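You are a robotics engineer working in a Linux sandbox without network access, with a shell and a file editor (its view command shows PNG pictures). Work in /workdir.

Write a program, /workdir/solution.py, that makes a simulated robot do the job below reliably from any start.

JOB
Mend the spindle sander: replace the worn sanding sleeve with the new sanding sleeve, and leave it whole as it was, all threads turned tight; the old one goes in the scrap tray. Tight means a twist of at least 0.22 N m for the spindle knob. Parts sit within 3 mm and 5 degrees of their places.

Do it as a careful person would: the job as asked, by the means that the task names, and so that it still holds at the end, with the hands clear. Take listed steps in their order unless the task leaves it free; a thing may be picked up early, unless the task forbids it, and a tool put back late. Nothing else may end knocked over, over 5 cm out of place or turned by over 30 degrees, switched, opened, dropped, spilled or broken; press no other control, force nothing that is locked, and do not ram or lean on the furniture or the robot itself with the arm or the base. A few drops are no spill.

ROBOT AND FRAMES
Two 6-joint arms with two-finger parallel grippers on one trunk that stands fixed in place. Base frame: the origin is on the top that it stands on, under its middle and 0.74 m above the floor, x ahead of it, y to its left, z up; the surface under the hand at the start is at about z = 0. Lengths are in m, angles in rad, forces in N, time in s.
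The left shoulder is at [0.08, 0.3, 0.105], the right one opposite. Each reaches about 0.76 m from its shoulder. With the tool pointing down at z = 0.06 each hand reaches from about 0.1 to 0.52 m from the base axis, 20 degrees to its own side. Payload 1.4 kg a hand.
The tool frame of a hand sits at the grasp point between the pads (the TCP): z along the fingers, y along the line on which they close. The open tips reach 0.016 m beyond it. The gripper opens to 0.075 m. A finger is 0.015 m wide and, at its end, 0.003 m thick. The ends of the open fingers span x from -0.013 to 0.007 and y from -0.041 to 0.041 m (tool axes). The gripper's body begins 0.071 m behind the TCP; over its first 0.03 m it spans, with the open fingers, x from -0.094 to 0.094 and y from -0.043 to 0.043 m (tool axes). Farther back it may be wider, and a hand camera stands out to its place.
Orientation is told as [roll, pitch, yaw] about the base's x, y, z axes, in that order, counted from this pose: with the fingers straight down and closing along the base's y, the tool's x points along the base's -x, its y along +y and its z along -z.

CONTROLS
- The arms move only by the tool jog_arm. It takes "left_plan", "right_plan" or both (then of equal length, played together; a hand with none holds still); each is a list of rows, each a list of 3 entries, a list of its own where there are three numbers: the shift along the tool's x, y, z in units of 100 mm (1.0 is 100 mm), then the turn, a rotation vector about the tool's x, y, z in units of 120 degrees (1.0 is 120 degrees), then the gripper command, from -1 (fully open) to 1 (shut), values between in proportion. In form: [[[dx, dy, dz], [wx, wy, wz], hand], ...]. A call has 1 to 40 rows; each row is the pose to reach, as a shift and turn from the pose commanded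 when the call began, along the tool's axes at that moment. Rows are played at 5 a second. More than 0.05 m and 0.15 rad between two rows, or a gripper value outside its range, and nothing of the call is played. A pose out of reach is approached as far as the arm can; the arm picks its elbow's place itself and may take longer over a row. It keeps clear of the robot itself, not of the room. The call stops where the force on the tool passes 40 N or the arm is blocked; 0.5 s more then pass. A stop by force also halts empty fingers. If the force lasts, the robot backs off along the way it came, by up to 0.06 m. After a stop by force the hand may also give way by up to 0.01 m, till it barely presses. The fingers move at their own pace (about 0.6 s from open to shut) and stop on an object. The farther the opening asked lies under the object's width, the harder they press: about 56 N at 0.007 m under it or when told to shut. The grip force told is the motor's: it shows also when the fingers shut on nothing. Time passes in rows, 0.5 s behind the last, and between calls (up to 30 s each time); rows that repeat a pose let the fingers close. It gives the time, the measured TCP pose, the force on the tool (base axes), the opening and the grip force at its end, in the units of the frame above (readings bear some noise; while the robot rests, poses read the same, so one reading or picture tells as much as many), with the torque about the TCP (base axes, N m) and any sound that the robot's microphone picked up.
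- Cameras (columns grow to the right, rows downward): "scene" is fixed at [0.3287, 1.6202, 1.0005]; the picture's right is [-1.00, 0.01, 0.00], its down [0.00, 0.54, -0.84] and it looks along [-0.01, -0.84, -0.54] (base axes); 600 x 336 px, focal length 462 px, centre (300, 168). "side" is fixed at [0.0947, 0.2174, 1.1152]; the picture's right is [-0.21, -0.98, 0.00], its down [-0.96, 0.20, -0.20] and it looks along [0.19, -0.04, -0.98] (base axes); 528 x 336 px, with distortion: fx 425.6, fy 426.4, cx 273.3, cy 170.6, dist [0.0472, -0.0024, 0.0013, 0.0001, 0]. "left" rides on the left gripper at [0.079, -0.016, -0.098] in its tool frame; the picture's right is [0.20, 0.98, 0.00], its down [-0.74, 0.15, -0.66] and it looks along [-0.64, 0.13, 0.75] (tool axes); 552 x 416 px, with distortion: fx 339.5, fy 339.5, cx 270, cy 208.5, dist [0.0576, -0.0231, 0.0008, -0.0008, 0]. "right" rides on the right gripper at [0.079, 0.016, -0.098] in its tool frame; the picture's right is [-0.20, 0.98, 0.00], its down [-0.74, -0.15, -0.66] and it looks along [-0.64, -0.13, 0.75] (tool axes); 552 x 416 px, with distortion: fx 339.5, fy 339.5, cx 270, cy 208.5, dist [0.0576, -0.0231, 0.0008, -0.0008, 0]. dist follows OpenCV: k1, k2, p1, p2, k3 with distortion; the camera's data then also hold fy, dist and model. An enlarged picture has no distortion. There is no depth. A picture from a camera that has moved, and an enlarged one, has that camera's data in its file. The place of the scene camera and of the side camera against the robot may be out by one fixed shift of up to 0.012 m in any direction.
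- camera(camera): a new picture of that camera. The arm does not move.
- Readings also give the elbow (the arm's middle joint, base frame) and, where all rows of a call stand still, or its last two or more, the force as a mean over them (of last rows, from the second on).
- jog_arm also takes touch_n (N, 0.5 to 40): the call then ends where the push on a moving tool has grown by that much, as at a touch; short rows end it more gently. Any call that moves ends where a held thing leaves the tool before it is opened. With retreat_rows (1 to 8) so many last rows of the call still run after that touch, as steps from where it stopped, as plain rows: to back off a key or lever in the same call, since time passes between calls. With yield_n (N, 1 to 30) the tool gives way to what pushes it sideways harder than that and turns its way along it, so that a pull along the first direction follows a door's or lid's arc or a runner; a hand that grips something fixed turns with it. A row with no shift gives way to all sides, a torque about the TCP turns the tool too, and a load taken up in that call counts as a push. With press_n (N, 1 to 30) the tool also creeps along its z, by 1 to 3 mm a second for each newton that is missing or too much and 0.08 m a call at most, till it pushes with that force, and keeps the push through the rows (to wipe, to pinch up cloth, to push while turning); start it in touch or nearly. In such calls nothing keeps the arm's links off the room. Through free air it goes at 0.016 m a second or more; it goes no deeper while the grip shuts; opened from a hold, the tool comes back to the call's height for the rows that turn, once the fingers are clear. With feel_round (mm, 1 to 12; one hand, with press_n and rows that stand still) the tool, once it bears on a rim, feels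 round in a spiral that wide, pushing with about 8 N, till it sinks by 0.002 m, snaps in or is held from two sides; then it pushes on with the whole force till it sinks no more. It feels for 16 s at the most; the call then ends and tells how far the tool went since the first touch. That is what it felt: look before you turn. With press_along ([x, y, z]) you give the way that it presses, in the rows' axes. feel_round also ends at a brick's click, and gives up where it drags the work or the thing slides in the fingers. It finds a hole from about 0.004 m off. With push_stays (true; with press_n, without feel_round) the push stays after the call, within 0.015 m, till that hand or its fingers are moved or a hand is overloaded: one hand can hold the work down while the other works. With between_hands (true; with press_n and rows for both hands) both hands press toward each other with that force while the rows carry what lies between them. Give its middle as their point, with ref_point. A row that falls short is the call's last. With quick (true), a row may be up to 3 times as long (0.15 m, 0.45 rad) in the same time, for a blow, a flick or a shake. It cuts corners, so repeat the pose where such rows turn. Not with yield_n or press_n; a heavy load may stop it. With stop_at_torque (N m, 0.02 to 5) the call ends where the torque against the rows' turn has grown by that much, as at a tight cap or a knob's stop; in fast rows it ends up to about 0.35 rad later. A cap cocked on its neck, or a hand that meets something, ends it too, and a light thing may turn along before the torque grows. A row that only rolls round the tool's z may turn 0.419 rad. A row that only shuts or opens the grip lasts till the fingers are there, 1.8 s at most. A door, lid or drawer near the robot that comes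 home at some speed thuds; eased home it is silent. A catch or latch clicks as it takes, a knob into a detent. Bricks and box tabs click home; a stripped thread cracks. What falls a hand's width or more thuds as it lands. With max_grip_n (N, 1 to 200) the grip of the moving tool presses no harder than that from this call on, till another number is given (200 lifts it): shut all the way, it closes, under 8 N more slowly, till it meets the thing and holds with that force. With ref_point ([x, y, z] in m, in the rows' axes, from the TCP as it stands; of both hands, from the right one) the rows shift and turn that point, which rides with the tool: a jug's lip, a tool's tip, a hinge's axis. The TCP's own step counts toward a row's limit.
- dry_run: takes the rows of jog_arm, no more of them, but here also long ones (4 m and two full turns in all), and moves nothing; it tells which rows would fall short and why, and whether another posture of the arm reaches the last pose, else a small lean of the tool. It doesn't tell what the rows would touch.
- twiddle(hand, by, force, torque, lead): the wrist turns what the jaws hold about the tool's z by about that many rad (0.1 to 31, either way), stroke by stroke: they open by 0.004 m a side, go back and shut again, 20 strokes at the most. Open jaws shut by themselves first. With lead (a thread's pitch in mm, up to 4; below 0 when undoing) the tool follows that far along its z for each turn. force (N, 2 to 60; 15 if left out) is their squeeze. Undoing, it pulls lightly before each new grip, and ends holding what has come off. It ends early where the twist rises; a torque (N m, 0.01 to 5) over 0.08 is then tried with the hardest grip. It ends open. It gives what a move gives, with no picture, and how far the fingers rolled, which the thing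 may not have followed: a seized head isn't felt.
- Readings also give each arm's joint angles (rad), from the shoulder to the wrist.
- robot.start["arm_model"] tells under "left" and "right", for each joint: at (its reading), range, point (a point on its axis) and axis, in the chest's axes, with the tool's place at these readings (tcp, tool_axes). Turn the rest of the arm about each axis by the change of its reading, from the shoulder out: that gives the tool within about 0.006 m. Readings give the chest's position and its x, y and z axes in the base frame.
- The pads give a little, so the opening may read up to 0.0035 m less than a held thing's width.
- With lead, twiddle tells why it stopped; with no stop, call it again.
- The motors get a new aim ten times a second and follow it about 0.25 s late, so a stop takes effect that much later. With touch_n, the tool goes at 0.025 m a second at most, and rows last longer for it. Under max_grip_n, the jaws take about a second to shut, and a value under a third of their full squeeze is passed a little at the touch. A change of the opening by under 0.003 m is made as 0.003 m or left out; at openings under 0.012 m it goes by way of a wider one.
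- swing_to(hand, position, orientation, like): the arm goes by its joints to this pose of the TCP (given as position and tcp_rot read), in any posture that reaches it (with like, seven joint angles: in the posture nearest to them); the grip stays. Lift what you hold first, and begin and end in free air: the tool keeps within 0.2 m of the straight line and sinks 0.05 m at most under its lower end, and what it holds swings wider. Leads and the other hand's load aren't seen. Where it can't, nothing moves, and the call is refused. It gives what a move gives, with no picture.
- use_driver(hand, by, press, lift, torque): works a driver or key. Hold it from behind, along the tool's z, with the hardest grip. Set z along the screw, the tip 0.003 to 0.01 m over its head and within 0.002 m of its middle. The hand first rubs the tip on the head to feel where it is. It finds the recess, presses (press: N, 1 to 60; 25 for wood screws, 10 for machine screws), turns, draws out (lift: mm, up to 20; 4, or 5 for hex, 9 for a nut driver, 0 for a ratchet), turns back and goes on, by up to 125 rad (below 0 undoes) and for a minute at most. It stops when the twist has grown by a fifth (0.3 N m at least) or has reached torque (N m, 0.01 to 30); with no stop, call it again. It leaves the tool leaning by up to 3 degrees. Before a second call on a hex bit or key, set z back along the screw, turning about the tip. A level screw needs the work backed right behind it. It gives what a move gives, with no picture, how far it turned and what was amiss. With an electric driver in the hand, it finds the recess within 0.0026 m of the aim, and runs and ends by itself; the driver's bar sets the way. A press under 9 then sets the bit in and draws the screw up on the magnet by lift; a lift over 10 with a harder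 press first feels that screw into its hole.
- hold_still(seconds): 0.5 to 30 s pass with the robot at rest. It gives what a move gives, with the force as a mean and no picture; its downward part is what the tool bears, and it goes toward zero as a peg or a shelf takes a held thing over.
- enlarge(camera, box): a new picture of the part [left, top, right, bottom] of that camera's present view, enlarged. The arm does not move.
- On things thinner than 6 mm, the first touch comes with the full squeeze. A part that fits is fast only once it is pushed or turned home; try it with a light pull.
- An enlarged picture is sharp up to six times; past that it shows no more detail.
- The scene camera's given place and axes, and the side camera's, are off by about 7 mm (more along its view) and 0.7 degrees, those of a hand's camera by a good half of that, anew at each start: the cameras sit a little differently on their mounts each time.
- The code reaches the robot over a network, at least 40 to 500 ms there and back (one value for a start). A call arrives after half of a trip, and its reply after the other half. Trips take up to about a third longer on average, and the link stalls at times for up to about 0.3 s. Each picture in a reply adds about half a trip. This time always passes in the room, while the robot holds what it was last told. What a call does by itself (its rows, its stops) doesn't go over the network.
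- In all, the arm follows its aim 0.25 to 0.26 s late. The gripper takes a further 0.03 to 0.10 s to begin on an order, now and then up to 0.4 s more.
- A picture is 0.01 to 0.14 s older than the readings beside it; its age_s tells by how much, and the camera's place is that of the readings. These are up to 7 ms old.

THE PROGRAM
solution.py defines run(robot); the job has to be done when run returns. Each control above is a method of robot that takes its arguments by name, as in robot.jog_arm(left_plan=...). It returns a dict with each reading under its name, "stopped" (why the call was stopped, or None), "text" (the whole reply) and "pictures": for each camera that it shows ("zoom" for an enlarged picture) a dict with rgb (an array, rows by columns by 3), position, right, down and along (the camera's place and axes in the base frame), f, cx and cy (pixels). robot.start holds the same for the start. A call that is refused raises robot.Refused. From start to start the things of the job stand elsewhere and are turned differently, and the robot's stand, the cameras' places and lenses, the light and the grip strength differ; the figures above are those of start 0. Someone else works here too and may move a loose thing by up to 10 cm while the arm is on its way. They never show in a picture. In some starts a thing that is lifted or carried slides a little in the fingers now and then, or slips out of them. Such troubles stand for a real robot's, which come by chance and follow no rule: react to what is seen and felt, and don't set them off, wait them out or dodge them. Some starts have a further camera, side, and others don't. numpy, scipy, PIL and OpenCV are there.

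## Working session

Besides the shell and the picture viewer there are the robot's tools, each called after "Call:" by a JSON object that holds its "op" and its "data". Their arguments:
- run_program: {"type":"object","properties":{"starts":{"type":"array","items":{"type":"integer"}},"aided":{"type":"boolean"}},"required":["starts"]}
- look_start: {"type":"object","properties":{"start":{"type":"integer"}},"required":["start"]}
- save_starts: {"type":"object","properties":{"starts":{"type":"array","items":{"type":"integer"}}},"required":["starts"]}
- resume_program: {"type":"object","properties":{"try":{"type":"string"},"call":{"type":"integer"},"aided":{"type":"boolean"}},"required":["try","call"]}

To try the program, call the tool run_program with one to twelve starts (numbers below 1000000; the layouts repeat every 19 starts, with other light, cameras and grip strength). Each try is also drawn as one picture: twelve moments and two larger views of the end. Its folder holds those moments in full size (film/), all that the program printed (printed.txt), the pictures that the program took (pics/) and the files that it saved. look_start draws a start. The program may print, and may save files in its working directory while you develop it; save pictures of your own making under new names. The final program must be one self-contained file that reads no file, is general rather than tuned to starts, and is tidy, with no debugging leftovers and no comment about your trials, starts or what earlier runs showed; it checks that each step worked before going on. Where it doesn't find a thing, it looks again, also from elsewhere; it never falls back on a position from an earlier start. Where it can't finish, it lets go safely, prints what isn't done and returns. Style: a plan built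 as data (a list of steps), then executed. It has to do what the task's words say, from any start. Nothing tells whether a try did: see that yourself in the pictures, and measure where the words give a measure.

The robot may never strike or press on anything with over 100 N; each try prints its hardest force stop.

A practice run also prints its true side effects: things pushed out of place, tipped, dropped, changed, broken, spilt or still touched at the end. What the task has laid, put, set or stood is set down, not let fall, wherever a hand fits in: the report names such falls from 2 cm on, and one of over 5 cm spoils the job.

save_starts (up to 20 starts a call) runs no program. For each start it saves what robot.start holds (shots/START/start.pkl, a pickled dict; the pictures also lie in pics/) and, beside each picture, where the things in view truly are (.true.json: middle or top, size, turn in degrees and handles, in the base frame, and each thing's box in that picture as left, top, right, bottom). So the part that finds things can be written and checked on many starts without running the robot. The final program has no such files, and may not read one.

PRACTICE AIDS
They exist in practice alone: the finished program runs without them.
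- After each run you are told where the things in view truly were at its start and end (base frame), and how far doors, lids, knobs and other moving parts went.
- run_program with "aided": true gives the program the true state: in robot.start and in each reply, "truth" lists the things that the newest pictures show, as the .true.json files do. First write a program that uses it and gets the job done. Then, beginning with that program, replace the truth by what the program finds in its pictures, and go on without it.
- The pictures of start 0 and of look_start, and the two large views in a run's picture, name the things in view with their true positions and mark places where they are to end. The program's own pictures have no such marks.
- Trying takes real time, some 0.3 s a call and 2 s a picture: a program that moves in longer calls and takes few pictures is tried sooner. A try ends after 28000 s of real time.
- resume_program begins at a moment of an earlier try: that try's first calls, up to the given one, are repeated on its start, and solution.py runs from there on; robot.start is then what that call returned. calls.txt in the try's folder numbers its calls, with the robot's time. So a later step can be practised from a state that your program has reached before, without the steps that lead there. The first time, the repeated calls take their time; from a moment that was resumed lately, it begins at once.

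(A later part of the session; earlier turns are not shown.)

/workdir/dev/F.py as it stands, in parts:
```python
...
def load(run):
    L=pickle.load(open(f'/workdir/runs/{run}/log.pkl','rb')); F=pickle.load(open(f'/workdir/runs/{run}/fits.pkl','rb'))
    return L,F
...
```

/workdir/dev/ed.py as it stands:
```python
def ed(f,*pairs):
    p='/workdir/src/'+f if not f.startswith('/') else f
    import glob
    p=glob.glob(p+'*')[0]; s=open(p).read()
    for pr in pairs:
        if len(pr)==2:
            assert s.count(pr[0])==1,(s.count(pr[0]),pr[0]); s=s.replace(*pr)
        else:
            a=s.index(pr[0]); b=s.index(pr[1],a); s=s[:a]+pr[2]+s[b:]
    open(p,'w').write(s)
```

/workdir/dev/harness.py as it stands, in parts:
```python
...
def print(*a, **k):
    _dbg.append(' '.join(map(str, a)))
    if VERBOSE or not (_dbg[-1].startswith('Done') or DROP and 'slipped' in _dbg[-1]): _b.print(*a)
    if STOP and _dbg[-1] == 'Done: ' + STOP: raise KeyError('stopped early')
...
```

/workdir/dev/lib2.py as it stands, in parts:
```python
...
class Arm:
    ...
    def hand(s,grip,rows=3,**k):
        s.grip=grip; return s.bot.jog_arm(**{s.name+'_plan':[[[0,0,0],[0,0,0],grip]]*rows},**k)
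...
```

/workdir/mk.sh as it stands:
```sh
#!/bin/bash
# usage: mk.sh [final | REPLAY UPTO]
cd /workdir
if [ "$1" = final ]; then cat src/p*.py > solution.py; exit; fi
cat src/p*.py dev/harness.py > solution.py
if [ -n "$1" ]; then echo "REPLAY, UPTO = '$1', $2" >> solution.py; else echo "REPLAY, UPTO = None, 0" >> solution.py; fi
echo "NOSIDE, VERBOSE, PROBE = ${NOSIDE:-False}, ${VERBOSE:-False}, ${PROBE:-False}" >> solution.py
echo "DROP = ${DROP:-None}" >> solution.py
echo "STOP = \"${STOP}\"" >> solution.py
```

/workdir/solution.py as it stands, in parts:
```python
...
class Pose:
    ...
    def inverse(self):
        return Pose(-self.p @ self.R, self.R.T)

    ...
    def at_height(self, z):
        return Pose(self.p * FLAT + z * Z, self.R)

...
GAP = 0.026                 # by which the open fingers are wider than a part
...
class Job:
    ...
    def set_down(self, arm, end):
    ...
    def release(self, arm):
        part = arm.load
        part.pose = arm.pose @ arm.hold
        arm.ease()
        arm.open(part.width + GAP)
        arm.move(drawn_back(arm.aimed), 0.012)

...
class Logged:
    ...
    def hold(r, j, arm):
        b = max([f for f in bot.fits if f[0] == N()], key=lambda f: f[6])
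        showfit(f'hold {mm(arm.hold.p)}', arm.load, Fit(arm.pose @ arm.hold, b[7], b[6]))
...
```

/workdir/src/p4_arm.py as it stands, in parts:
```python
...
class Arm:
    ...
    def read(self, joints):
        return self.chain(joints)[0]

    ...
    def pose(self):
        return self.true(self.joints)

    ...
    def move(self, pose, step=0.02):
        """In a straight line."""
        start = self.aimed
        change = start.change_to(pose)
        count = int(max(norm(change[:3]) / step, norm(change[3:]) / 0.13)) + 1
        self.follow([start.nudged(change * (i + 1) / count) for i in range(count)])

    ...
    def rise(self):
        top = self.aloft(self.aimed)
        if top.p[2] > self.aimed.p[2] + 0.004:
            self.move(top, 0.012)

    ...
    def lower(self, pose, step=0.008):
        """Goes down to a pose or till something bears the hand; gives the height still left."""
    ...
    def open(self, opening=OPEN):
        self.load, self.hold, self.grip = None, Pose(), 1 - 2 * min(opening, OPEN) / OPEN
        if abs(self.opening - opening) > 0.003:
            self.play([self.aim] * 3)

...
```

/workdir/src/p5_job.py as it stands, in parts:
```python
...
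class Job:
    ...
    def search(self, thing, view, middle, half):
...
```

```bash
cd /workdir/runs; python3 - <<'E'
import glob,re,numpy as np,collections
for pat in ('02[78]_*','039_*'):
  R=collections.defaultdict(list)
  for f in sorted(glob.glob(pat+'/debug.txt')):
    step=''
    for l in open(f):
        if l.startswith('Done'): step=l[6:].strip()
        m=re.search(r'\[(\d+)\] hold \[(.*?)\] (.*?) share ([\d.]+) n (\d+) at \[(.*?)\] tilt ([\d.]+) (?:err \[(.*?)\] yaw \S+ truetilt (\d+))?',l)
        if m and m[8] and step in('put the worn sleeve in the scrap tray','put the new sleeve on the drum','put the washer back'):
            R[m[3]].append([float(m[4]),*map(float,m[8].split()),float(m[7])-int(m[9])])
  for k,v in R.items():
    v=np.array(v); print(pat,k,len(v),'share',v[:,0].min(),np.median(v[:,0]),'err mean',v[:,1:].mean(0).round(1),'std',v[:,1:].std(0).round(1),'max',abs(v[:,1:]).max(0).round(1))
E
grep -c "comes off True" 039_*/debug.txt | tr '\n' ' '; grep -A200 "Done: put the knob back" 039_start201/debug.txt | grep -v sight | cut -c1-170 | tail -62
```

```text
02[78]_* new sleeve 14 share 0.68 0.735 err mean [ 0.  -0.  -0.5  0.1] std [0.5 0.2 0.3 0.4] max [0.6 0.5 1.  0.9]
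02[78]_* washer 15 share 0.62 0.84 err mean [-0.3 -0.1 -0.1  0.3] std [0.3 0.3 0.7 1.1] max [0.7 0.7 2.3 4.4]
02[78]_* knob 14 share 0.53 0.62 err mean [-0.  -0.7 -0.9  0.1] std [0.5 0.4 0.4 0.4] max [1.2 1.3 1.6 0.7]
039_* new sleeve 12 share 0.7 0.72 err mean [ 0.1  0.3 -0.6  0.4] std [0.3 0.5 0.4 0.2] max [0.7 1.5 1.4 0.7]
039_* washer 12 share 0.71 0.86 err mean [-0.2 -0.  -0.4  0.2] std [0.3 0.5 0.3 0.4] max [0.8 0.8 0.8 0.7]
039_* knob 12 share 0.61 0.685 err mean [ 0.2 -0.8 -0.6  0.3] std [0.8 0.3 0.5 0.2] max [1.8 1.3 1.7 0.6]
039_start200/debug.txt:1 039_start201/debug.txt:1 039_start202/debug.txt:1 039_start203/debug.txt:1 039_start204/debug.txt:1 039_start205/debug.txt:1 039_start206/debug.txt:1 039_start209/debug.txt:1 039_start213/debug.txt:1 039_start215/debug.txt:1 039_start216/debug.txt:1 039_start221/debug.txt:1    [419] spindle knob share 0.80 n 53 at [271.4 160.2  64.1] tilt 0.1 err [-0.1 -0.5 -1.6] yaw 102.0 truetilt 0 z [0.065, 0.093]
   [420] settled [-0.2  0.9  0.6]
   [421] closed left on knob 0.0311
   [423] stroke roll -1.56 z 0.0852 w 0.0311
   [426] spindle knob share 0.82 n 50 at [271.4 160.1  63.7] tilt 0.0 err [-0.1 -0.6 -1.1] yaw -78.0 truetilt 0 z [0.064, 0.092]
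   [428] settled [0.1 0.1 0. ]
   [429] closed left on knob 0.0311
   [431] stroke roll -1.56 z 0.0859 w 0.0311
   [434] spindle knob share 0.78 n 46 at [271.3 160.2  63. ] tilt 0.0 err [-0.2 -0.4 -0.8] yaw 102.0 truetilt 0 z [0.063, 0.091]
   [435] settled [-1.   0.8  0.6]
   [436] closed left on knob 0.0311
   [438] stroke roll -1.55 z 0.0849 w 0.0311
   [441] spindle knob share 0.81 n 51 at [271.4 160.3  62.2] tilt 0.0 err [-0.1 -0.4 -1.6] yaw -78.0 truetilt 0 z [0.063, 0.091]
   [442] settled [-0.3  0.2 -0. ]
   [443] closed left on knob 0.0311
      STOP 445 stopped in row 13 (left hand): the torque grew by the amount asked; the commanded pose is now the measured one
   [445] stroke roll 0.23 z 0.0840 w 0.0312
   [448] spindle knob share 0.85 n 45 at [271.4 160.1  62.2] tilt 0.0 err [-0.1 -0.6 -0.6] yaw -156.0 truetilt 0 z [0.062, 0.09]
   [450] settled [-1.  -0.6 -0.2]
   [451] closed left on knob 0.0311
   [454] twist 0.25 roll 1.76 w 0.0311
   [456] twist 0.4 roll 1.70 w 0.0311
   [458] twist 0.52 roll 1.63 w 0.0311
   [460] twist 0.4 roll 1.55 w 0.0312
   [462] twist 0.38 roll 1.47 w 0.0313
   [464] twist 0.43 roll 1.40 w 0.0315
   [466] twist 0.45 roll 1.32 w 0.0316
   [468] twist 0.51 roll 1.25 w 0.0316
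   [470] twist 0.58 roll 1.16 w 0.0317
   [472] twist 0.43 roll 1.09 w 0.0317
   [474] twist 0.59 roll 0.99 w 0.0316
   [476] twist 0.37 roll 0.89 w 0.0309
   [478] twist 0.44 roll 0.82 w 0.0308
   [480] twist 0.41 roll 0.73 w 0.0309
   [482] twist 0.46 roll 0.65 w 0.0309
   [484] twist 0.37 roll 0.57 w 0.0311
   [486] twist 0.46 roll 0.49 w 0.0311
   [488] twist 0.37 roll 0.41 w 0.0312
      STOP 489 stopped in row 1 (left hand): the held thing left the tool; the commanded pose is now the measured one
tighten the knob: the knob slipped out of the fingers
      STOP 490 stopped in row 4 (left hand): the held thing left the tool; the commanded pose is now the measured one
tighten the knob: stopped in row 4 (left hand): the held thing left the tool; the commanded pose is now the measured one
   [494] spindle knob share 0.90 n 56 at [271.2 161.3  63.1] tilt 0.0 err [-0.3  0.7  0.4] yaw 158.0 truetilt 0 z [0.062, 0.09]
   [497] spindle knob share 0.85 n 48 at [270.8 160.8  62.8] tilt 0.0 err [-0.7  0.1  0.1] yaw 158.0 truetilt 0 z [0.062, 0.09]
   [500] spindle knob share 0.79 n 34 at [271.4 160.7  62.1] tilt 0.0 err [-0.1  0.1 -0.7] yaw 158.0 truetilt 0 z [0.062, 0.09]
   [509] lower left 0.7 lag [-0.1  0.1  1.8] miss [-0.2  0.1 -0.7]
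   [510] settled [-0.1  0.  -0.7]
   [511] closed left on knob 0.0311
      STOP 513 stopped in row 2 (left hand): the torque grew by the amount asked; the commanded pose is now the measured one
   [513] stroke roll 0.94 z 0.0844 w 0.0311
   [516] spindle knob share 0.81 n 39 at [271.3 159.8  62.3] tilt 0.0 err [-0.3 -0.8 -0.5] yaw 157.0 truetilt 0 z [0.062, 0.09]
   [517] settled [-0.4 -0.8  0.8]
   [518] closed left on knob 0.0311
   [521] twist 0.4 roll 0.93 w 0.0311
   [523] twist 0.61 roll 0.87 w 0.0312
   [525] twist 0.6 roll 0.80 w 0.0313
   [527] twist 0.7 roll 0.74 w 0.0319
   [531] spindle knob share 0.87 n 48 at [271.2 160.4  61.7] tilt 0.0 err [-0.3 -0.3 -1. ] yaw 150.0 truetilt 0 z [0.062, 0.09]
The knob bears 0.70 N m.
Done: tighten the knob
Done: take the hands away
calls 533 pictures 77 cpu 57
```

```bash
cd /workdir/runs; for f in 039_*/debug.txt; do echo -n "${f:4:8} "; grep -A300 "STOP.*torque" $f | awk '/twist/{printf "%s/%s ", $3, substr($7,5)} /spindle knob/{for(i=1;i<=NF;i++) if($i=="yaw") printf "[%s] ", $(i+1)}'; echo; done; cd ../dev; cat pics.py | head -20; python3 - <<'E'
import pickle
L=pickle.load(open('/workdir/runs/039_start201/log.pkl','rb'))
for i in list(range(451,492,2))+[488,490]:
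    r=L[i+1 if i<488 else i][2]; print(i,r['left_position'],r['left_tcp_rot'],r['left_wrist_force'],r['left_torque'],r['left_gripper_force'])
E
```

```text
start200 [-154.0] 0.26/11 0.29/11 0.27/11 0.33/11 0.45/14 0.47/14 0.5/14 0.58/16 0.53/16 0.72/16 [170.0] 
start201 [-156.0] 0.25/11 0.4/11 0.52/11 0.4/12 0.38/13 0.43/15 0.45/16 0.51/16 0.58/17 0.43/17 0.59/16 0.37/09 0.44/08 0.41/09 0.46/09 0.37/11 0.46/11 0.37/12 [158.0] [158.0] [158.0] [157.0] 0.4/11 0.61/12 0.6/13 0.7/19 [150.0] 
start202 [5.0] 0.18/1 0.24/1 0.3/1 0.33/1 0.34/1 0.43/1 0.46/1 0.51/13 0.4/13 0.61/13 0.28/13 0.66/13 [-40.0] 
start203 [-148.0] 0.21/1 0.22/1 0.37/12 0.3/12 0.47/12 0.32/12 0.62/12 0.7/14 [-176.0] 
start204 [-173.0] 0.27/12 0.33/12 0.45/12 0.44/16 0.56/16 0.49/16 0.23/16 0.62/16 0.32/16 0.7/16 [151.0] 
start205 [173.0] 0.27/1 0.33/1 0.2/1 0.39/1 0.42/1 0.56/14 0.27/14 0.43/14 0.73/17 [142.0] 
start206 [-144.0] 0.23/11 0.21/11 0.32/11 0.44/11 0.2/11 0.42/11 0.61/11 0.51/14 0.71/14 [-176.0] 
start209 [-175.0] 0.24/12 0.31/12 0.3/12 0.35/12 0.41/12 0.32/12 0.33/12 0.44/12 0.41/12 0.68/12 [149.0] 
start213 [-158.0] 0.21/11 0.27/11 0.44/13 0.32/13 0.39/13 0.51/13 0.57/13 0.32/13 0.54/13 0.66/16 [165.0] 
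start215 [23.0] 0.28/12 0.27/12 0.23/12 0.23/12 0.31/12 0.36/12 0.53/12 0.44/12 0.56/12 0.35/12 0.5/12 0.53/12 0.71/17 [-26.0] 
start216 [-139.0] 0.15/1 0.25/1 0.3/1 0.43/13 0.12/13 0.36/13 0.33/13 0.29/13 0.27/13 0.28/13 0.46/13 0.55/13 0.42/13 0.44/13 0.54/13 0.71/19 [160.0] 
start221 [13.0] 0.12/12 0.25/12 0.32/12 0.21/12 0.27/12 0.43/12 0.44/12 0.49/15 0.52/15 0.43/15 0.44/15 0.69/15 [-31.0] 
from D import *
run=sys.argv[1]; L=pickle.load(open(f'/workdir/runs/{run}/log.pkl','rb')); ims=[]
for n in eval(sys.argv[2]):
    if L[n][0]=='camera': ims.append(label(cv2.resize(list(L[n][2]['pictures'].values())[0]['rgb'][:,:,::-1].copy(),(552,416)),f'{n}'))
cv2.imwrite('v.png',mont(ims,min(3,len(ims))))
451 [0.2703, 0.1635, 0.0857] [-0.022, 0.002, 1.218] [0.5, -0.8, 1.7] [0.1, 0.19, 0.0] 27.8
453 [0.2694, 0.1634, 0.0854] [-0.024, 0.003, 1.176] [-0.9, -0.3, -0.4] [0.04, 0.07, 0.25] 27.1
455 [0.2694, 0.1634, 0.0855] [-0.026, 0.002, 1.107] [-1.7, -1.9, -0.1] [-0.07, -0.08, 0.4] 28.1
457 [0.2693, 0.1633, 0.0853] [-0.019, 0.003, 1.032] [-5.4, 2.3, 0.9] [-0.07, -0.33, 0.52] 27.9
459 [0.2694, 0.1638, 0.0853] [-0.014, 0.005, 0.961] [-1.1, -1.1, -0.1] [0.32, 0.33, 0.4] 28.4
461 [0.2695, 0.1638, 0.0851] [-0.017, 0.007, 0.876] [-0.7, -0.1, 0.0] [0.14, 0.2, 0.38] 29.5
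463 [0.2696, 0.1637, 0.085] [-0.017, 0.004, 0.806] [-1.4, -1.3, 0.2] [0.27, 0.27, 0.43] 30.1
465 [0.2698, 0.164, 0.085] [-0.014, 0.002, 0.731] [-1.2, -0.4, 0.2] [0.29, 0.24, 0.45] 30.3
467 [0.27, 0.1639, 0.085] [-0.016, -0.002, 0.653] [-0.6, -0.3, -0.2] [0.33, 0.18, 0.51] 30.3
469 [0.2704, 0.1638, 0.085] [-0.017, -0.001, 0.567] [-0.9, 1.3, 0.5] [-0.26, 0.01, 0.58] 30.7
471 [0.2713, 0.1643, 0.085] [-0.016, -0.011, 0.474] [-0.6, 0.9, 0.4] [-0.18, 0.0, 0.43] 28.7
473 [0.2722, 0.1646, 0.085] [-0.011, -0.012, 0.41] [-2.5, 1.0, -0.1] [-0.14, 0.0, 0.59] 30.3
475 [0.2734, 0.1652, 0.0848] [-0.014, -0.019, 0.311] [-0.7, 0.4, -0.4] [0.01, 0.08, 0.37] 26.8
477 [0.2744, 0.1652, 0.0851] [-0.007, -0.028, 0.244] [-0.5, 1.8, 0.5] [-0.2, 0.05, 0.44] 25.8
479 [0.2757, 0.1652, 0.085] [-0.009, -0.035, 0.159] [1.7, 1.1, 0.3] [0.14, 0.14, 0.41] 26.3
481 [0.2766, 0.1649, 0.0851] [0.0, -0.04, 0.078] [0.7, 2.4, 0.2] [-0.28, 0.04, 0.46] 26.7
483 [0.2779, 0.1642, 0.0851] [0.0, -0.045, -0.003] [0.9, 2.4, 1.5] [0.2, 0.04, 0.37] 27.3
485 [0.2783, 0.1637, 0.0851] [0.002, -0.047, -0.078] [0.6, 1.7, 1.2] [0.15, 0.05, 0.46] 27.1
487 [0.2796, 0.1632, 0.0852] [0.002, -0.052, -0.16] [2.8, -0.2, 2.1] [0.21, 0.09, 0.37] 28.2
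489 [0.2836, 0.1575, 0.0847] [-0.009, -0.077, -0.288] [-0.4, 1.3, 0.8] [0.04, 0.02, 0.04] 4.5
491 [0.2864, 0.1576, 0.1212] [-0.005, -0.091, -0.288] [0.4, -0.2, -0.8] [0.0, 0.0, 0.03] 0.0
488 [0.2796, 0.1632, 0.0852] [0.002, -0.052, -0.16] [2.8, -0.2, 2.1] [0.21, 0.09, 0.37] 28.2
490 [0.2862, 0.1578, 0.1211] [-0.007, -0.089, -0.288] [-0.5, 0.9, -0.2] [-0.02, -0.07, -0.02] 0.0
```

```bash
cd /workdir/runs; python3 - <<'E'
import glob,re
for f in sorted(glob.glob('02[78]_*/debug.txt')+glob.glob('03[79]_*/debug.txt')):
    o=[]; last=0
    for l in open(f):
        m=re.search(r'\[(\d+)\] hold \[(.*?)\] (.*?) share',l)
        if m: o.append(f"{m[3][:3]}{float(m[2].split()[2]):.1f}")
        m=re.search(r'\[(\d+)\] closed \w+ on (\w+)',l)
        if m: last=int(m[1])
        if 'slipped' in l: o.append('SLIP('+l[:14]+')')
    print(f[:-10].ljust(14),' '.join(o))
E
grep -B8 -A8 "washer slipped" 039_start201/debug.txt 039_start221/debug.txt | cut -c1-190
```

```text
027_start1     kno21.0 SLIP(lay the washer) was11.3 wor31.3 new31.8 was17.6 was15.5 kno22.8
027_start14    kno22.0 was9.8 wor33.6 new32.5 was15.6 kno21.1
027_start2     kno20.7 was13.8 wor31.7 new32.9 was16.0 kno20.7
028_start0     kno22.2 was12.3 wor33.5 new31.2 SLIP(put the washer) was16.0 kno23.6
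028_start11    kno23.2 was13.6 wor32.2 new32.7 was16.3 kno23.8
028_start12    kno21.0 was11.7 wor32.9 new38.8 was15.5 kno22.0
028_start13    kno21.5 was9.6 wor29.5 new33.4 was15.7 kno21.8
028_start15    kno23.5 SLIP(lay the washer) wor33.5
028_start16    kno21.7 was13.2 wor31.6 new32.9 was15.6 kno23.3
028_start18    kno21.4 was12.7 wor30.1 new34.1 was15.4 kno22.1
028_start3     kno22.1 was13.0 wor32.4 new30.3 was16.1 kno22.5
028_start4     kno22.0 was11.4 wor32.8 new31.8 was16.0 kno21.4
028_start5     kno21.5 was13.2 wor32.7 new32.1 was15.7 kno22.5
028_start6     kno21.1 was12.7 wor36.3 new33.1 SLIP(put the washer) was15.5 kno22.5
028_start7     kno23.2 was11.4 wor34.3 new27.2 was15.6 kno22.1
037_start1000  kno22.2 was11.5 wor32.5 new32.2 was16.0 kno21.9
037_start1006  kno21.5 was11.7 wor31.5 new34.5 was15.5 kno21.8
037_start1011  kno23.1 was11.4 wor32.3 new33.7 was16.4 kno19.6
039_start200   kno21.9 was10.8 wor31.7 new32.0 was15.7 kno21.4
039_start201   kno22.4 SLIP(lay the washer) wor32.3 new31.3 was16.1 kno21.3 SLIP(tighten the kn)
039_start202   kno21.0 was11.6 wor29.2 new30.5 was15.6 kno21.1
039_start203   kno22.2 was11.2 wor32.3 new32.7 was16.1 kno20.4
039_start204   kno22.9 was11.0 wor32.0 new33.7 was16.2 kno21.3
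039_start205   kno22.1 was10.6 wor32.6 new33.7 was15.6 kno21.7
039_start206   kno22.1 was11.6 wor31.9 new31.4 was15.8 kno21.4
039_start209   kno22.3 was12.8 wor33.3 new32.7 was16.2 kno21.4
039_start213   kno22.9 was13.1 wor32.9 new33.3 was16.2 kno21.1
039_start215   kno22.5 was11.2 wor35.9 new32.7 was15.9 kno20.2
039_start216   kno20.9 was11.8 wor32.3 new29.1 was15.8 kno20.7
039_start221   kno22.2 SLIP(lay the washer) wor33.6 new31.6 was16.0 kno27.0
039_start201/debug.txt-   [170] plan washer left grip [ 0.  0. 13.] tilt 0 from [271.5 160.6  59. ] roll 0.05 to [305.7 260.2  14. ] roll -0.11
039_start201/debug.txt-   [175] sight left n 163 [-0.1 -0.3  0.6] [-0.24  0.14 -0.13]
039_start201/debug.txt-   [175] spindle washer share 0.80 n 65 at [270.9 160.9  59.2] tilt 0.1 err [-0.6  0.2  0.3] yaw -90.0 truetilt 0 z [0.059, 0.063]
039_start201/debug.txt-   [180] lower left 0.1 lag [ 0.5 -0.5  1.5] miss [-0.2  0.2 -0.1]
039_start201/debug.txt-   [181] sight left n 123 [0.9 0.4 0.3] [0.03 0.03 0.19]
039_start201/debug.txt-   [181] spindle washer share 0.81 n 69 at [271.  160.8  58.9] tilt 0.1 err [-0.5  0.2 -0. ] yaw -90.0 truetilt 0 z [0.059, 0.063]
039_start201/debug.txt-   [183] closed left on washer 0.0458
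039_start201/debug.txt-      STOP 186 stopped in row 5 (left hand): the held thing left the tool; the commanded pose is now the measured one
039_start201/debug.txt:lay the washer aside: the washer slipped out of the fingers
039_start201/debug.txt-   [191] sight left n 85 [ 0.3 -0.7  0.4] [-0.19  0.01 -0.31]
039_start201/debug.txt-   [191] spindle washer share 0.00 n 0 at [271.5 160.6  66. ] tilt 0.0 err [-34.1 -87.6  52.1] yaw -68.0 truetilt 0 z [0.014, 0.018]
039_start201/debug.txt-   [191] search washer share 1.00 n 77 at [305.3 247.9  13.9] tilt 0.1 err [-0.3 -0.3 -0. ] yaw -68.0 truetilt 0 z [0.014, 0.018]
039_start201/debug.txt-   [194] sight left n 112 [-0.2  0.9 -1. ] [-0.12  0.13  0.36]
039_start201/debug.txt-Done: lay the washer aside
039_start201/debug.txt-   [196] plan worn sleeve left grip [ 0.  0. 34.] tilt 0 from [271.5 160.6   8. ] roll 0.06 to [420.4 443.    4. ] roll -0.13
039_start201/debug.txt-   [200] sight left n 167 [ 0.1 -0.1  0.6] [ 0.38 -0.07 -0.1 ]
039_start201/debug.txt-   [200] spindle worn sleeve share 0.86 n 119 at [271.6 160.6   7.8] tilt 0.2 err [ 0.  -0.1  0.1] yaw -90.0 truetilt 0 z [0.008, 0.059]
--
039_start221/debug.txt-   [175] plan washer right grip [ 0.  0. 13.] tilt 0 from [ 288.3 -196.9   59. ] roll 0.07 to [ 241.7 -102.5   14. ] roll -0.05
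039_start221/debug.txt-   [180] sight right n 152 [ 0.5  0.4 -0.8] [-0.63  0.34 -0.23]
039_start221/debug.txt-   [180] spindle washer share 0.81 n 66 at [ 287.9 -197.2   58.7] tilt 0.1 err [-0.4 -0.2 -0.2] yaw -45.0 truetilt 0 z [0.059, 0.063]
039_start221/debug.txt-   [185] lower left 0.5 lag [-0.7  0.4  2.3] miss [ 0.4 -0.3 -0.5]
039_start221/debug.txt-   [186] sight right n 119 [-0.2 -0.8  0.4] [-0.11  0.05  0.09]
039_start221/debug.txt-   [186] spindle washer share 0.79 n 68 at [ 288.  -197.1   58.6] tilt 0.0 err [-0.3 -0.1 -0.3] yaw -45.0 truetilt 0 z [0.059, 0.063]
039_start221/debug.txt-   [188] closed right on washer 0.0456
039_start221/debug.txt-      STOP 191 stopped in row 5 (right hand): the held thing left the tool; the commanded pose is now the measured one
039_start221/debug.txt:lay the washer aside: the washer slipped out of the fingers
039_start221/debug.txt-   [196] sight right n 110 [-0.6  0.8 -2.5] [-0.26  0.1  -0.05]
039_start221/debug.txt-   [196] spindle washer share 0.22 n 10 at [ 288.2 -198.8   61.5] tilt 0.0 err [ 28.3 -73.   47.6] yaw -32.0 truetilt 0 z [0.014, 0.018]
039_start221/debug.txt-   [196] search washer share 0.99 n 74 at [ 259.9 -125.6   13.5] tilt 0.1 err [ 0.   0.1 -0.4] yaw -32.0 truetilt 0 z [0.014, 0.018]
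039_start221/debug.txt-   [199] sight right n 229 [-1.  -0.5 -1.2] [-0.68 -0.01 -0.15]
039_start221/debug.txt-Done: lay the washer aside
039_start221/debug.txt-   [201] plan worn sleeve right grip [ 0.  0. 34.] tilt 0 from [ 288.3 -196.9    8. ] roll 0.07 to [250.3  57.4   4. ] roll 0.75
039_start221/debug.txt-   [205] sight right n 152 [1.  1.3 3.6] [0.62 0.01 0.31]
039_start221/debug.txt-   [205] spindle worn sleeve share 0.91 n 120 at [ 288.5 -197.     7.8] tilt 0.1 err [-0.8 -0.   0.1] yaw -45.0 truetilt 0 z [0.008, 0.059]
```

```bash
cd /workdir/dev; grep -l "slipped" ../runs/0[2-3]*/printed.txt ../runs/0[2-3]*/debug.txt | cut -d/ -f3 | sort -u | grep -v "^03[1-5]" | tr '\n' ' '; cat > t_slip.py <<'E'
import pickle,glob,re,numpy as np,sys,gc
for f in sorted(sum((glob.glob(f'/workdir/runs/{g}/debug.txt') for g in sys.argv[1:]),[])):
    T=open(f).read().split('\n'); L=None; closed=0
    for j,l in enumerate(T):
        m=re.search(r'\[(\d+)\] closed (\w+) on (\w+)',l)
        if m: closed,arm,part=int(m[1]),m[2],m[3]; drop=False
        if 'DROP' in l: drop=True
        if 'slipped' in l and not drop:
            L=L or pickle.load(open(f[:-9]+'log.pkl','rb')); p0=np.array(L[closed][2][arm+'_position']); t0=L[closed][2]['time']
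            for i in range(closed+1,closed+40):
                r=L[i][2]
                if L[i][0]=='jog_arm' and (r[arm+'_gripper_width']<0.012 or 'left the tool' in str(r['stopped'])): break
            p=np.array(r[arm+'_position']); print(f[14:-10],l[:22],part,'calls',i-closed,'t',round(r['time']-t0,1),'moved',((p-p0)*1e3).round(),len(L[i][1].get(arm+'_plan',[])),str(r['stopped'])[:18])
    del L; gc.collect()
E
python3 t_slip.py '02[2-9]_*' '031_*' '035_*' '039_*'
```

```text
022_start14 022_start15 024_start15 026_start14 027_start1 028_start0 028_start15 028_start6 030_start15 036_start1009 039_start201 039_start221 026_start14 lay the washer aside:  washer calls 3 t 4.8 moved [ 33. -86.  27.] 5 stopped in row 5 (
027_start1 lay the washer aside:  washer calls 2 t 4.4 moved [ 0.  1. 29.] 2 stopped in row 2 (
028_start0 put the washer back: t washer calls 2 t 3.8 moved [-2. -1. 66.] 6 stopped in row 6 (
028_start15 lay the washer aside:  washer calls 3 t 5.3 moved [ 28. -81.  30.] 5 stopped in row 5 (
028_start6 put the washer back: t washer calls 2 t 2.9 moved [-3. -0. 47.] 6 stopped in row 4 (
031_start19 put the washer back: t washer calls 3 t 4.8 moved [ 0. -5. 73.] 5 stopped in row 1 (
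031_start26 lay the knob aside: th knob calls 8 t 13.7 moved [-37.  94. -15.] 2 stopped in row 2 (
039_start201 lay the washer aside:  washer calls 3 t 5.0 moved [ 35. 102.  30.] 5 stopped in row 5 (
039_start201 tighten the knob: the  knob calls 38 t 37.4 moved [13. -6. -1.] 1 stopped in row 1 (
039_start221 lay the washer aside:  washer calls 3 t 5.3 moved [-46.  92.  30.] 5 stopped in row 5 (
```

```bash
cd /workdir/dev; cat > e_h.py <<'E'
from ed import ed
ed('p3',
('''    upset = False           # whether it may have tipped over
''','''    leeway = 0.0            # how far the fingertips may reach below it when it is set down
    upset = False           # whether it may have tipped over
'''),
('''    holds = [*product([0], (0, 0.2, -0.2, 0.4), [0.013]), *product([0.002], (-0.4, -0.7, 0.7, -1.0, 1.0), [0.013])]
    tilts, steepest = [0.25, 0.55, 0.85, 1.15, 1.42], 0.6
''','''    holds = [(0, 0, 0.006), *product([0], (0, 0.2, -0.2, 0.4), [0.013]),
             *product([0.002], (-0.4, -0.7, 0.7, -1.0, 1.0), [0.013])]
    tilts, steepest, leeway = [0.25, 0.55, 0.85, 1.15, 1.42], 0.6, 0.009
'''),
('0.031, 30, 0.5','0.031, 45, 0.5'))
ed('p5',
('def handiest(self, arm, part, poses, grip, roll):','def handiest(self, arm, part, poses, grip, roll, leeway=0.0):'),
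('if np.any(hand[:, 2] + sunk < self','if np.any(hand[:, 2] + sunk + leeway < self'),
('pose = self.handiest(arm, part, poses, grip, roll)','pose = self.handiest(arm, part, poses, grip, roll, part.leeway)'),
('''        tool = end @ arm.hold.inverse()
        arm.move(tool.at_height(arm.pose.p[2]))
''','''        part, tool = arm.load, end @ arm.hold.inverse()
        arm.move(tool.at_height(arm.pose.p[2]))
'''),
('''the way of the {arm.load.name}")
        arm.lower(tool + -0.012 * Z, 0.004)
        self.release(arm)
''','''the way of the {part.name}")
        arm.lower(tool + -0.012 * Z, 0.004)
        self.release(arm)
        part.pose = end
'''),
('''                self.set_down(arm, end)
        arm.rise()
''','''                self.set_down(arm, end)
        elif arm.grip > 0:
            arm.open(arm.opening + GAP)
        arm.rise()
'''))
E
python3 e_h.py; cd ..; grep -n "def open" -A5 src/p4_arm.py; NOSIDE=True ./mk.sh; python3 -c "import ast;ast.parse(open('solution.py').read())"
```

```text
268:    def open(self, opening=OPEN):
269-        self.load, self.hold, self.grip = None, Pose(), 1 - 2 * min(opening, OPEN) / OPEN
270-        if abs(self.opening - opening) > 0.003:
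271-            self.play([self.aim] * 3)
272-
273-    def close_on(self, part):
```

Call:
{"op": "run_program", "data": {"starts": [15,14,1,201,221,1009,21,22,23,25,27,36], "aided": true}}

```text
start 15: the program ran to its end; ended at 919 s after 552 calls; force stops 0; side effects: none; picture: runs/040_start15/film.png
truly, at the start (base frame, m): new sanding sleeve middle [0.19, -0.228, 0.025], turned 14.0 degrees; spindle washer middle [0.27, -0.035, 0.061], turned -90.0 degrees; spindle knob middle [0.27, -0.035, 0.077], turned -90.0 degrees; worn sanding sleeve middle [0.27, -0.035, 0.033], turned -90.0 degrees; scrap tray top [0.441, 0.251, 0.004], turned -114.0 degrees; scrap tray middle [0.441, 0.251, 0.02], turned -114.0 degrees; wide sanding sleeve middle [0.36, -0.375, 0.025], turned -90.0 degrees; spindle sander leaflet middle [0.596, -0.134, 0.133], turned -72.0 degrees; maple shelf bracket middle [0.698, 0.383, 0.01], turned -82.0 degrees; cherry shelf bracket middle [0.694, -0.465, 0.01], turned -104.0 degrees
truly, at the end (base frame, m): new sanding sleeve middle [0.269, -0.036, 0.033], turned 56.0 degrees; spindle washer middle [0.27, -0.035, 0.06], turned -96.0 degrees; spindle knob middle [0.27, -0.035, 0.076], turned -99.0 degrees; worn sanding sleeve middle [0.439, 0.252, 0.029], turned -27.0 degrees; scrap tray top [0.441, 0.251, 0.004], turned -114.0 degrees; wide sanding sleeve middle [0.36, -0.375, 0.025], turned -90.0 degrees; scrap tray middle [0.441, 0.251, 0.02], turned -114.0 degrees; spindle sander leaflet middle [0.596, -0.134, 0.133], turned -72.0 degrees
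put the knob back: the knob is not where it should be
The knob bears 0.71 N m.
calls 553 pictures 83 cpu 47

start 14: the program ran to its end; ended at 852 s after 514 calls; force stops 0; side effects: none; picture: runs/040_start14/film.png
truly, at the start (base frame, m): new sanding sleeve middle [0.461, -0.058, 0.025], turned 95.0 degrees; spindle washer middle [0.27, -0.035, 0.061], turned -90.0 degrees; spindle knob middle [0.27, -0.035, 0.077], turned -90.0 degrees; worn sanding sleeve middle [0.27, -0.035, 0.033], turned -90.0 degrees; scrap tray top [0.398, 0.252, 0.004], turned -52.0 degrees; scrap tray middle [0.398, 0.252, 0.02], turned -52.0 degrees; wide sanding sleeve middle [0.36, -0.375, 0.025], turned -90.0 degrees; maple shelf bracket middle [0.698, 0.383, 0.01], turned -82.0 degrees; cherry shelf bracket middle [0.694, -0.465, 0.01], turned -104.0 degrees; spindle sander leaflet middle [0.661, -0.002, 0.133], turned -78.0 degrees
truly, at the end (base frame, m): new sanding sleeve middle [0.27, -0.036, 0.033], turned -150.0 degrees; spindle washer middle [0.27, -0.036, 0.06], turned -93.0 degrees; spindle knob middle [0.27, -0.035, 0.076], turned 154.0 degrees; worn sanding sleeve middle [0.397, 0.253, 0.029], turned -45.0 degrees; scrap tray top [0.398, 0.252, 0.004], turned -52.0 degrees; wide sanding sleeve middle [0.36, -0.375, 0.025], turned -90.0 degrees; scrap tray middle [0.398, 0.252, 0.02], turned -52.0 degrees
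The knob bears 0.71 N m.
calls 515 pictures 72 cpu 32

start 1: the program ran to its end; ended at 905 s after 528 calls; force stops 0; side effects: none; picture: runs/040_start1/film.png
truly, at the start (base frame, m): new sanding sleeve middle [0.363, -0.229, 0.025], turned 152.0 degrees; spindle washer middle [0.27, -0.035, 0.061], turned -90.0 degrees; spindle knob middle [0.27, -0.035, 0.077], turned -90.0 degrees; worn sanding sleeve middle [0.27, -0.035, 0.033], turned -90.0 degrees; scrap tray top [0.354, 0.269, 0.004], turned -108.0 degrees; scrap tray middle [0.354, 0.269, 0.02], turned -108.0 degrees; wide sanding sleeve middle [0.36, -0.375, 0.025], turned -90.0 degrees; maple shelf bracket middle [0.698, 0.383, 0.01], turned -82.0 degrees; cherry shelf bracket middle [0.694, -0.465, 0.01], turned -104.0 degrees; spindle sander leaflet middle [0.669, -0.039, 0.133], turned -84.0 degrees
truly, at the end (base frame, m): new sanding sleeve middle [0.27, -0.035, 0.033], turned -169.0 degrees; spindle washer middle [0.27, -0.035, 0.06], turned -103.0 degrees; spindle knob middle [0.27, -0.035, 0.076], turned 172.0 degrees; worn sanding sleeve middle [0.354, 0.27, 0.029], turned -43.0 degrees; scrap tray top [0.354, 0.269, 0.004], turned -108.0 degrees; wide sanding sleeve middle [0.36, -0.375, 0.025], turned -90.0 degrees; scrap tray middle [0.354, 0.269, 0.02], turned -108.0 degrees
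put the new sleeve on the drum: the new sleeve is not where it should be
put the washer back: the washer slipped out of the fingers
The knob bears 0.66 N m.
calls 529 pictures 83 cpu 43

start 201: the program ran to its end; ended at 785 s after 489 calls; force stops 0; side effects: none; picture: runs/040_start201/film.png
truly, at the start (base frame, m): new sanding sleeve middle [0.178, -0.059, 0.025], turned 95.0 degrees; spindle washer middle [0.27, 0.165, 0.061], turned -90.0 degrees; spindle knob middle [0.27, 0.165, 0.077], turned -90.0 degrees; worn sanding sleeve middle [0.27, 0.165, 0.033], turned -90.0 degrees; scrap tray top [0.421, 0.449, 0.004], turned -82.0 degrees; wide sanding sleeve middle [0.36, -0.175, 0.025], turned -90.0 degrees; scrap tray middle [0.421, 0.449, 0.02], turned -82.0 degrees; spindle sander leaflet middle [0.638, 0.266, 0.133], turned -91.0 degrees; cherry shelf bracket middle [0.694, -0.265, 0.01], turned -104.0 degrees; maple shelf bracket middle [0.698, 0.583, 0.01], turned -82.0 degrees
truly, at the end (base frame, m): new sanding sleeve middle [0.27, 0.165, 0.033], turned 116.0 degrees; spindle washer middle [0.27, 0.165, 0.06], turned -95.0 degrees; spindle knob middle [0.27, 0.165, 0.076], turned 163.0 degrees; worn sanding sleeve middle [0.418, 0.449, 0.029], turned -34.0 degrees; scrap tray top [0.421, 0.449, 0.004], turned -82.0 degrees; scrap tray middle [0.421, 0.449, 0.02], turned -82.0 degrees; wide sanding sleeve middle [0.36, -0.175, 0.025], turned -90.0 degrees; pull backplate middle [0.309, -0.75, 0.026], turned -90.0 degrees; spindle sander leaflet middle [0.638, 0.266, 0.133], turned -91.0 degrees; hardware board middle [0.335, -0.75, 0.014], turned -90.0 degrees; drawer pull middle [0.425, -0.75, 0.031],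 turned -90.0 degrees
The knob bears 0.73 N m.
calls 490 pictures 72 cpu 30

start 221: the program ran to its end; ended at 877 s after 489 calls; force stops 0; side effects: none; picture: runs/040_start221/film.png
truly, at the start (base frame, m): new sanding sleeve middle [0.43, -0.135, 0.025], turned -46.0 degrees; spindle washer middle [0.286, -0.187, 0.061], turned -45.0 degrees; spindle knob middle [0.286, -0.187, 0.077], turned -45.0 degrees; worn sanding sleeve middle [0.286, -0.187, 0.033], turned -45.0 degrees; scrap tray top [0.245, 0.064, 0.004], turned -77.0 degrees; maple shelf bracket middle [0.294, 0.41, 0.01], turned -37.0 degrees; wide sanding sleeve middle [0.59, -0.364, 0.025], turned -45.0 degrees; scrap tray middle [0.245, 0.064, 0.02], turned -77.0 degrees; spindle sander leaflet middle [0.548, 0.155, 0.133], turned -50.0 degrees
truly, at the end (base frame, m): new sanding sleeve middle [0.286, -0.189, 0.033], turned -78.0 degrees; spindle washer middle [0.286, -0.188, 0.06], turned -63.0 degrees; spindle knob middle [0.286, -0.187, 0.076], turned -31.0 degrees; worn sanding sleeve middle [0.247, 0.062, 0.029], turned -38.0 degrees; scrap tray top [0.245, 0.064, 0.004], turned -77.0 degrees; maple shelf bracket middle [0.294, 0.41, 0.01], turned -37.0 degrees; scrap tray middle [0.245, 0.064, 0.02], turned -77.0 degrees; spindle sander leaflet middle [0.548, 0.155, 0.133], turned -50.0 degrees; wide sanding sleeve middle [0.59, -0.364, 0.025], turned -45.0 degrees
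The knob bears 0.71 N m.
calls 490 pictures 71 cpu 29

start 1009: the program ran to its end; ended at 917 s after 481 calls; force stops 0; side effects: none; picture: runs/040_start1009/film.png
truly, at the start (base frame, m): new sanding sleeve middle [0.147, -0.217, 0.025], turned -80.0 degrees; spindle washer middle [0.27, -0.035, 0.061], turned -90.0 degrees; spindle knob middle [0.27, -0.035, 0.077], turned -90.0 degrees; worn sanding sleeve middle [0.27, -0.035, 0.033], turned -90.0 degrees; scrap tray top [0.252, 0.318, 0.004], turned -117.0 degrees; wide sanding sleeve middle [0.36, -0.375, 0.025], turned -90.0 degrees; scrap tray middle [0.252, 0.318, 0.02], turned -117.0 degrees; spindle sander leaflet middle [0.632, -0.112, 0.133], turned -104.0 degrees; maple shelf bracket middle [0.698, 0.383, 0.01], turned -82.0 degrees; cherry shelf bracket middle [0.694, -0.465, 0.01], turned -104.0 degrees
truly, at the end (base frame, m): new sanding sleeve middle [0.27, -0.035, 0.033], turned -54.0 degrees; spindle washer middle [0.27, -0.035, 0.06], turned -83.0 degrees; spindle knob middle [0.27, -0.035, 0.076], turned -174.0 degrees; worn sanding sleeve middle [0.248, 0.318, 0.029], turned -23.0 degrees; scrap tray top [0.252, 0.318, 0.004], turned -117.0 degrees; scrap tray middle [0.252, 0.318, 0.02], turned -117.0 degrees; wide sanding sleeve middle [0.36, -0.375, 0.025], turned -90.0 degrees
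The knob bears 0.65 N m.
calls 482 pictures 70 cpu 30

start 21: the program ran to its end; ended at 868 s after 493 calls; force stops 0; side effects: none; picture: runs/040_start21/film.png
truly, at the start (base frame, m): new sanding sleeve middle [0.147, -0.217, 0.025], turned -80.0 degrees; spindle washer middle [0.27, -0.035, 0.061], turned -90.0 degrees; spindle knob middle [0.27, -0.035, 0.077], turned -90.0 degrees; worn sanding sleeve middle [0.27, -0.035, 0.033], turned -90.0 degrees; scrap tray top [0.252, 0.318, 0.004], turned -117.0 degrees; wide sanding sleeve middle [0.36, -0.375, 0.025], turned -90.0 degrees; scrap tray middle [0.252, 0.318, 0.02], turned -117.0 degrees; spindle sander leaflet middle [0.632, -0.112, 0.133], turned -104.0 degrees; maple shelf bracket middle [0.698, 0.383, 0.01], turned -82.0 degrees; cherry shelf bracket middle [0.694, -0.465, 0.01], turned -104.0 degrees
truly, at the end (base frame, m): new sanding sleeve middle [0.27, -0.036, 0.033], turned -59.0 degrees; spindle washer middle [0.27, -0.036, 0.06], turned -85.0 degrees; spindle knob middle [0.27, -0.035, 0.076], turned 168.0 degrees; worn sanding sleeve middle [0.249, 0.319, 0.029], turned -22.0 degrees; scrap tray top [0.252, 0.318, 0.004], turned -117.0 degrees; scrap tray middle [0.252, 0.318, 0.02], turned -117.0 degrees; wide sanding sleeve middle [0.36, -0.375, 0.025], turned -90.0 degrees
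The knob bears 0.67 N m.
calls 494 pictures 70 cpu 30

start 22: the program ran to its end; ended at 844 s after 539 calls; force stops 0; side effects: none; picture: runs/040_start22/film.png
truly, at the start (base frame, m): new sanding sleeve middle [0.465, -0.195, 0.025], turned 97.0 degrees; spindle washer middle [0.27, -0.035, 0.061], turned -90.0 degrees; spindle knob middle [0.27, -0.035, 0.077], turned -90.0 degrees; worn sanding sleeve middle [0.27, -0.035, 0.033], turned -90.0 degrees; scrap tray top [0.446, 0.243, 0.004], turned -85.0 degrees; scrap tray middle [0.446, 0.243, 0.02], turned -85.0 degrees; wide sanding sleeve middle [0.36, -0.375, 0.025], turned -90.0 degrees; maple shelf bracket middle [0.698, 0.383, 0.01], turned -82.0 degrees; cherry shelf bracket middle [0.694, -0.465, 0.01], turned -104.0 degrees; spindle sander leaflet middle [0.696, 0.041, 0.133], turned -90.0 degrees
truly, at the end (base frame, m): new sanding sleeve middle [0.27, -0.035, 0.033], turned 64.0 degrees; spindle washer middle [0.27, -0.035, 0.06], turned -96.0 degrees; spindle knob middle [0.27, -0.035, 0.076], turned -179.0 degrees; worn sanding sleeve middle [0.43, 0.258, 0.029], turned -49.0 degrees; scrap tray top [0.446, 0.243, 0.004], turned -85.0 degrees; wide sanding sleeve middle [0.36, -0.375, 0.025], turned -90.0 degrees; scrap tray middle [0.446, 0.243, 0.02], turned -85.0 degrees
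tighten the knob: the fingers did not get down to the knob
The knob bears 0.74 N m.
calls 540 pictures 85 cpu 38

start 23: the program ran to its end; ended at 904 s after 502 calls; force stops 0; side effects: none; picture: runs/040_start23/film.png
truly, at the start (base frame, m): new sanding sleeve middle [0.295, -0.033, 0.025], turned -154.0 degrees; spindle washer middle [0.27, 0.165, 0.061], turned -90.0 degrees; spindle knob middle [0.27, 0.165, 0.077], turned -90.0 degrees; worn sanding sleeve middle [0.27, 0.165, 0.033], turned -90.0 degrees; scrap tray top [0.195, 0.511, 0.004], turned -81.0 degrees; wide sanding sleeve middle [0.36, -0.175, 0.025], turned -90.0 degrees; spindle sander leaflet middle [0.617, 0.12, 0.133], turned -69.0 degrees; cherry shelf bracket middle [0.694, -0.265, 0.01], turned -104.0 degrees; scrap tray middle [0.195, 0.511, 0.02], turned -81.0 degrees; maple shelf bracket middle [0.698, 0.583, 0.01], turned -82.0 degrees
truly, at the end (base frame, m): new sanding sleeve middle [0.27, 0.165, 0.033], turned -146.0 degrees; spindle washer middle [0.27, 0.165, 0.06], turned -118.0 degrees; spindle knob middle [0.27, 0.165, 0.076], turned 173.0 degrees; worn sanding sleeve middle [0.192, 0.508, 0.029], turned -11.0 degrees; scrap tray top [0.195, 0.511, 0.004], turned -81.0 degrees; scrap tray middle [0.195, 0.511, 0.02], turned -81.0 degrees; wide sanding sleeve middle [0.36, -0.175, 0.025], turned -90.0 degrees; pull backplate middle [0.309, -0.75, 0.026], turned -90.0 degrees; hardware board middle [0.335, -0.75, 0.014], turned -90.0 degrees
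The knob bears 0.65 N m.
calls 503 pictures 72 cpu 29

start 25: the program ran to its end; ended at 790 s after 494 calls; force stops 0; side effects: none; picture: runs/040_start25/film.png
truly, at the start (base frame, m): new sanding sleeve middle [0.283, -0.355, 0.025], turned -75.0 degrees; spindle washer middle [0.27, -0.135, 0.061], turned -90.0 degrees; spindle knob middle [0.27, -0.135, 0.077], turned -90.0 degrees; worn sanding sleeve middle [0.27, -0.135, 0.033], turned -90.0 degrees; scrap tray top [0.214, 0.207, 0.004], turned -77.0 degrees; wide sanding sleeve middle [0.36, -0.475, 0.025], turned -90.0 degrees; scrap tray middle [0.214, 0.207, 0.02], turned -77.0 degrees; spindle sander leaflet middle [0.687, -0.256, 0.133], turned -89.0 degrees; maple shelf bracket middle [0.698, 0.283, 0.01], turned -82.0 degrees; cherry shelf bracket middle [0.694, -0.565, 0.01], turned -104.0 degrees
truly, at the end (base frame, m): new sanding sleeve middle [0.271, -0.136, 0.033], turned -11.0 degrees; spindle washer middle [0.27, -0.136, 0.06], turned -86.0 degrees; spindle knob middle [0.27, -0.135, 0.076], turned -11.0 degrees; worn sanding sleeve middle [0.215, 0.208, 0.029], turned -165.0 degrees; scrap tray top [0.214, 0.207, 0.004], turned -77.0 degrees; scrap tray middle [0.214, 0.207, 0.02], turned -77.0 degrees; wide sanding sleeve middle [0.36, -0.475, 0.025], turned -90.0 degrees
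The knob bears 0.73 N m.
calls 495 pictures 73 cpu 28

start 27: the program ran to its end; ended at 825 s after 484 calls; force stops 0; side effects: none; picture: runs/040_start27/film.png
truly, at the start (base frame, m): new sanding sleeve middle [0.231, -0.229, 0.025], turned 23.0 degrees; spindle washer middle [0.27, -0.035, 0.061], turned -90.0 degrees; spindle knob middle [0.27, -0.035, 0.077], turned -90.0 degrees; worn sanding sleeve middle [0.27, -0.035, 0.033], turned -90.0 degrees; scrap tray top [0.368, 0.218, 0.004], turned -84.0 degrees; wide sanding sleeve middle [0.36, -0.375, 0.025], turned -90.0 degrees; scrap tray middle [0.368, 0.218, 0.02], turned -84.0 degrees; maple shelf bracket middle [0.698, 0.383, 0.01], turned -82.0 degrees; cherry shelf bracket middle [0.694, -0.465, 0.01], turned -104.0 degrees; spindle sander leaflet middle [0.675, 0.019, 0.133], turned -86.0 degrees
truly, at the end (base frame, m): new sanding sleeve middle [0.27, -0.036, 0.033], turned 51.0 degrees; spindle washer middle [0.27, -0.034, 0.06], turned -100.0 degrees; spindle knob middle [0.27, -0.035, 0.076], turned -177.0 degrees; worn sanding sleeve middle [0.366, 0.219, 0.029], turned -39.0 degrees; scrap tray top [0.368, 0.218, 0.004], turned -84.0 degrees; wide sanding sleeve middle [0.36, -0.375, 0.025], turned -90.0 degrees; scrap tray middle [0.368, 0.218, 0.02], turned -84.0 degrees
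The knob bears 0.67 N m.
calls 485 pictures 70 cpu 30

start 36: the program ran to its end; ended at 866 s after 520 calls; force stops 0; side effects: none; picture: runs/040_start36/film.png
truly, at the start (base frame, m): new sanding sleeve middle [0.134, -0.09, 0.025], turned 77.0 degrees; spindle washer middle [0.27, -0.035, 0.061], turned -90.0 degrees; spindle knob middle [0.27, -0.035, 0.077], turned -90.0 degrees; worn sanding sleeve middle [0.27, -0.035, 0.033], turned -90.0 degrees; scrap tray top [0.413, 0.236, 0.004], turned -123.0 degrees; scrap tray middle [0.413, 0.236, 0.02], turned -123.0 degrees; wide sanding sleeve middle [0.36, -0.375, 0.025], turned -90.0 degrees; maple shelf bracket middle [0.698, 0.383, 0.01], turned -82.0 degrees; spindle sander leaflet middle [0.647, -0.073, 0.133], turned -92.0 degrees; cherry shelf bracket middle [0.694, -0.465, 0.01], turned -104.0 degrees
truly, at the end (base frame, m): new sanding sleeve middle [0.27, -0.036, 0.033], turned 55.0 degrees; spindle washer middle [0.269, -0.035, 0.06], turned -73.0 degrees; spindle knob middle [0.27, -0.035, 0.076], turned 161.0 degrees; worn sanding sleeve middle [0.408, 0.238, 0.029], turned -29.0 degrees; scrap tray top [0.413, 0.236, 0.004], turned -123.0 degrees; wide sanding sleeve middle [0.36, -0.375, 0.025], turned -90.0 degrees; scrap tray middle [0.413, 0.236, 0.02], turned -123.0 degrees
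put the new sleeve on the drum: the new sleeve is not where it should be
The knob bears 0.66 N m.
calls 521 pictures 75 cpu 38
```

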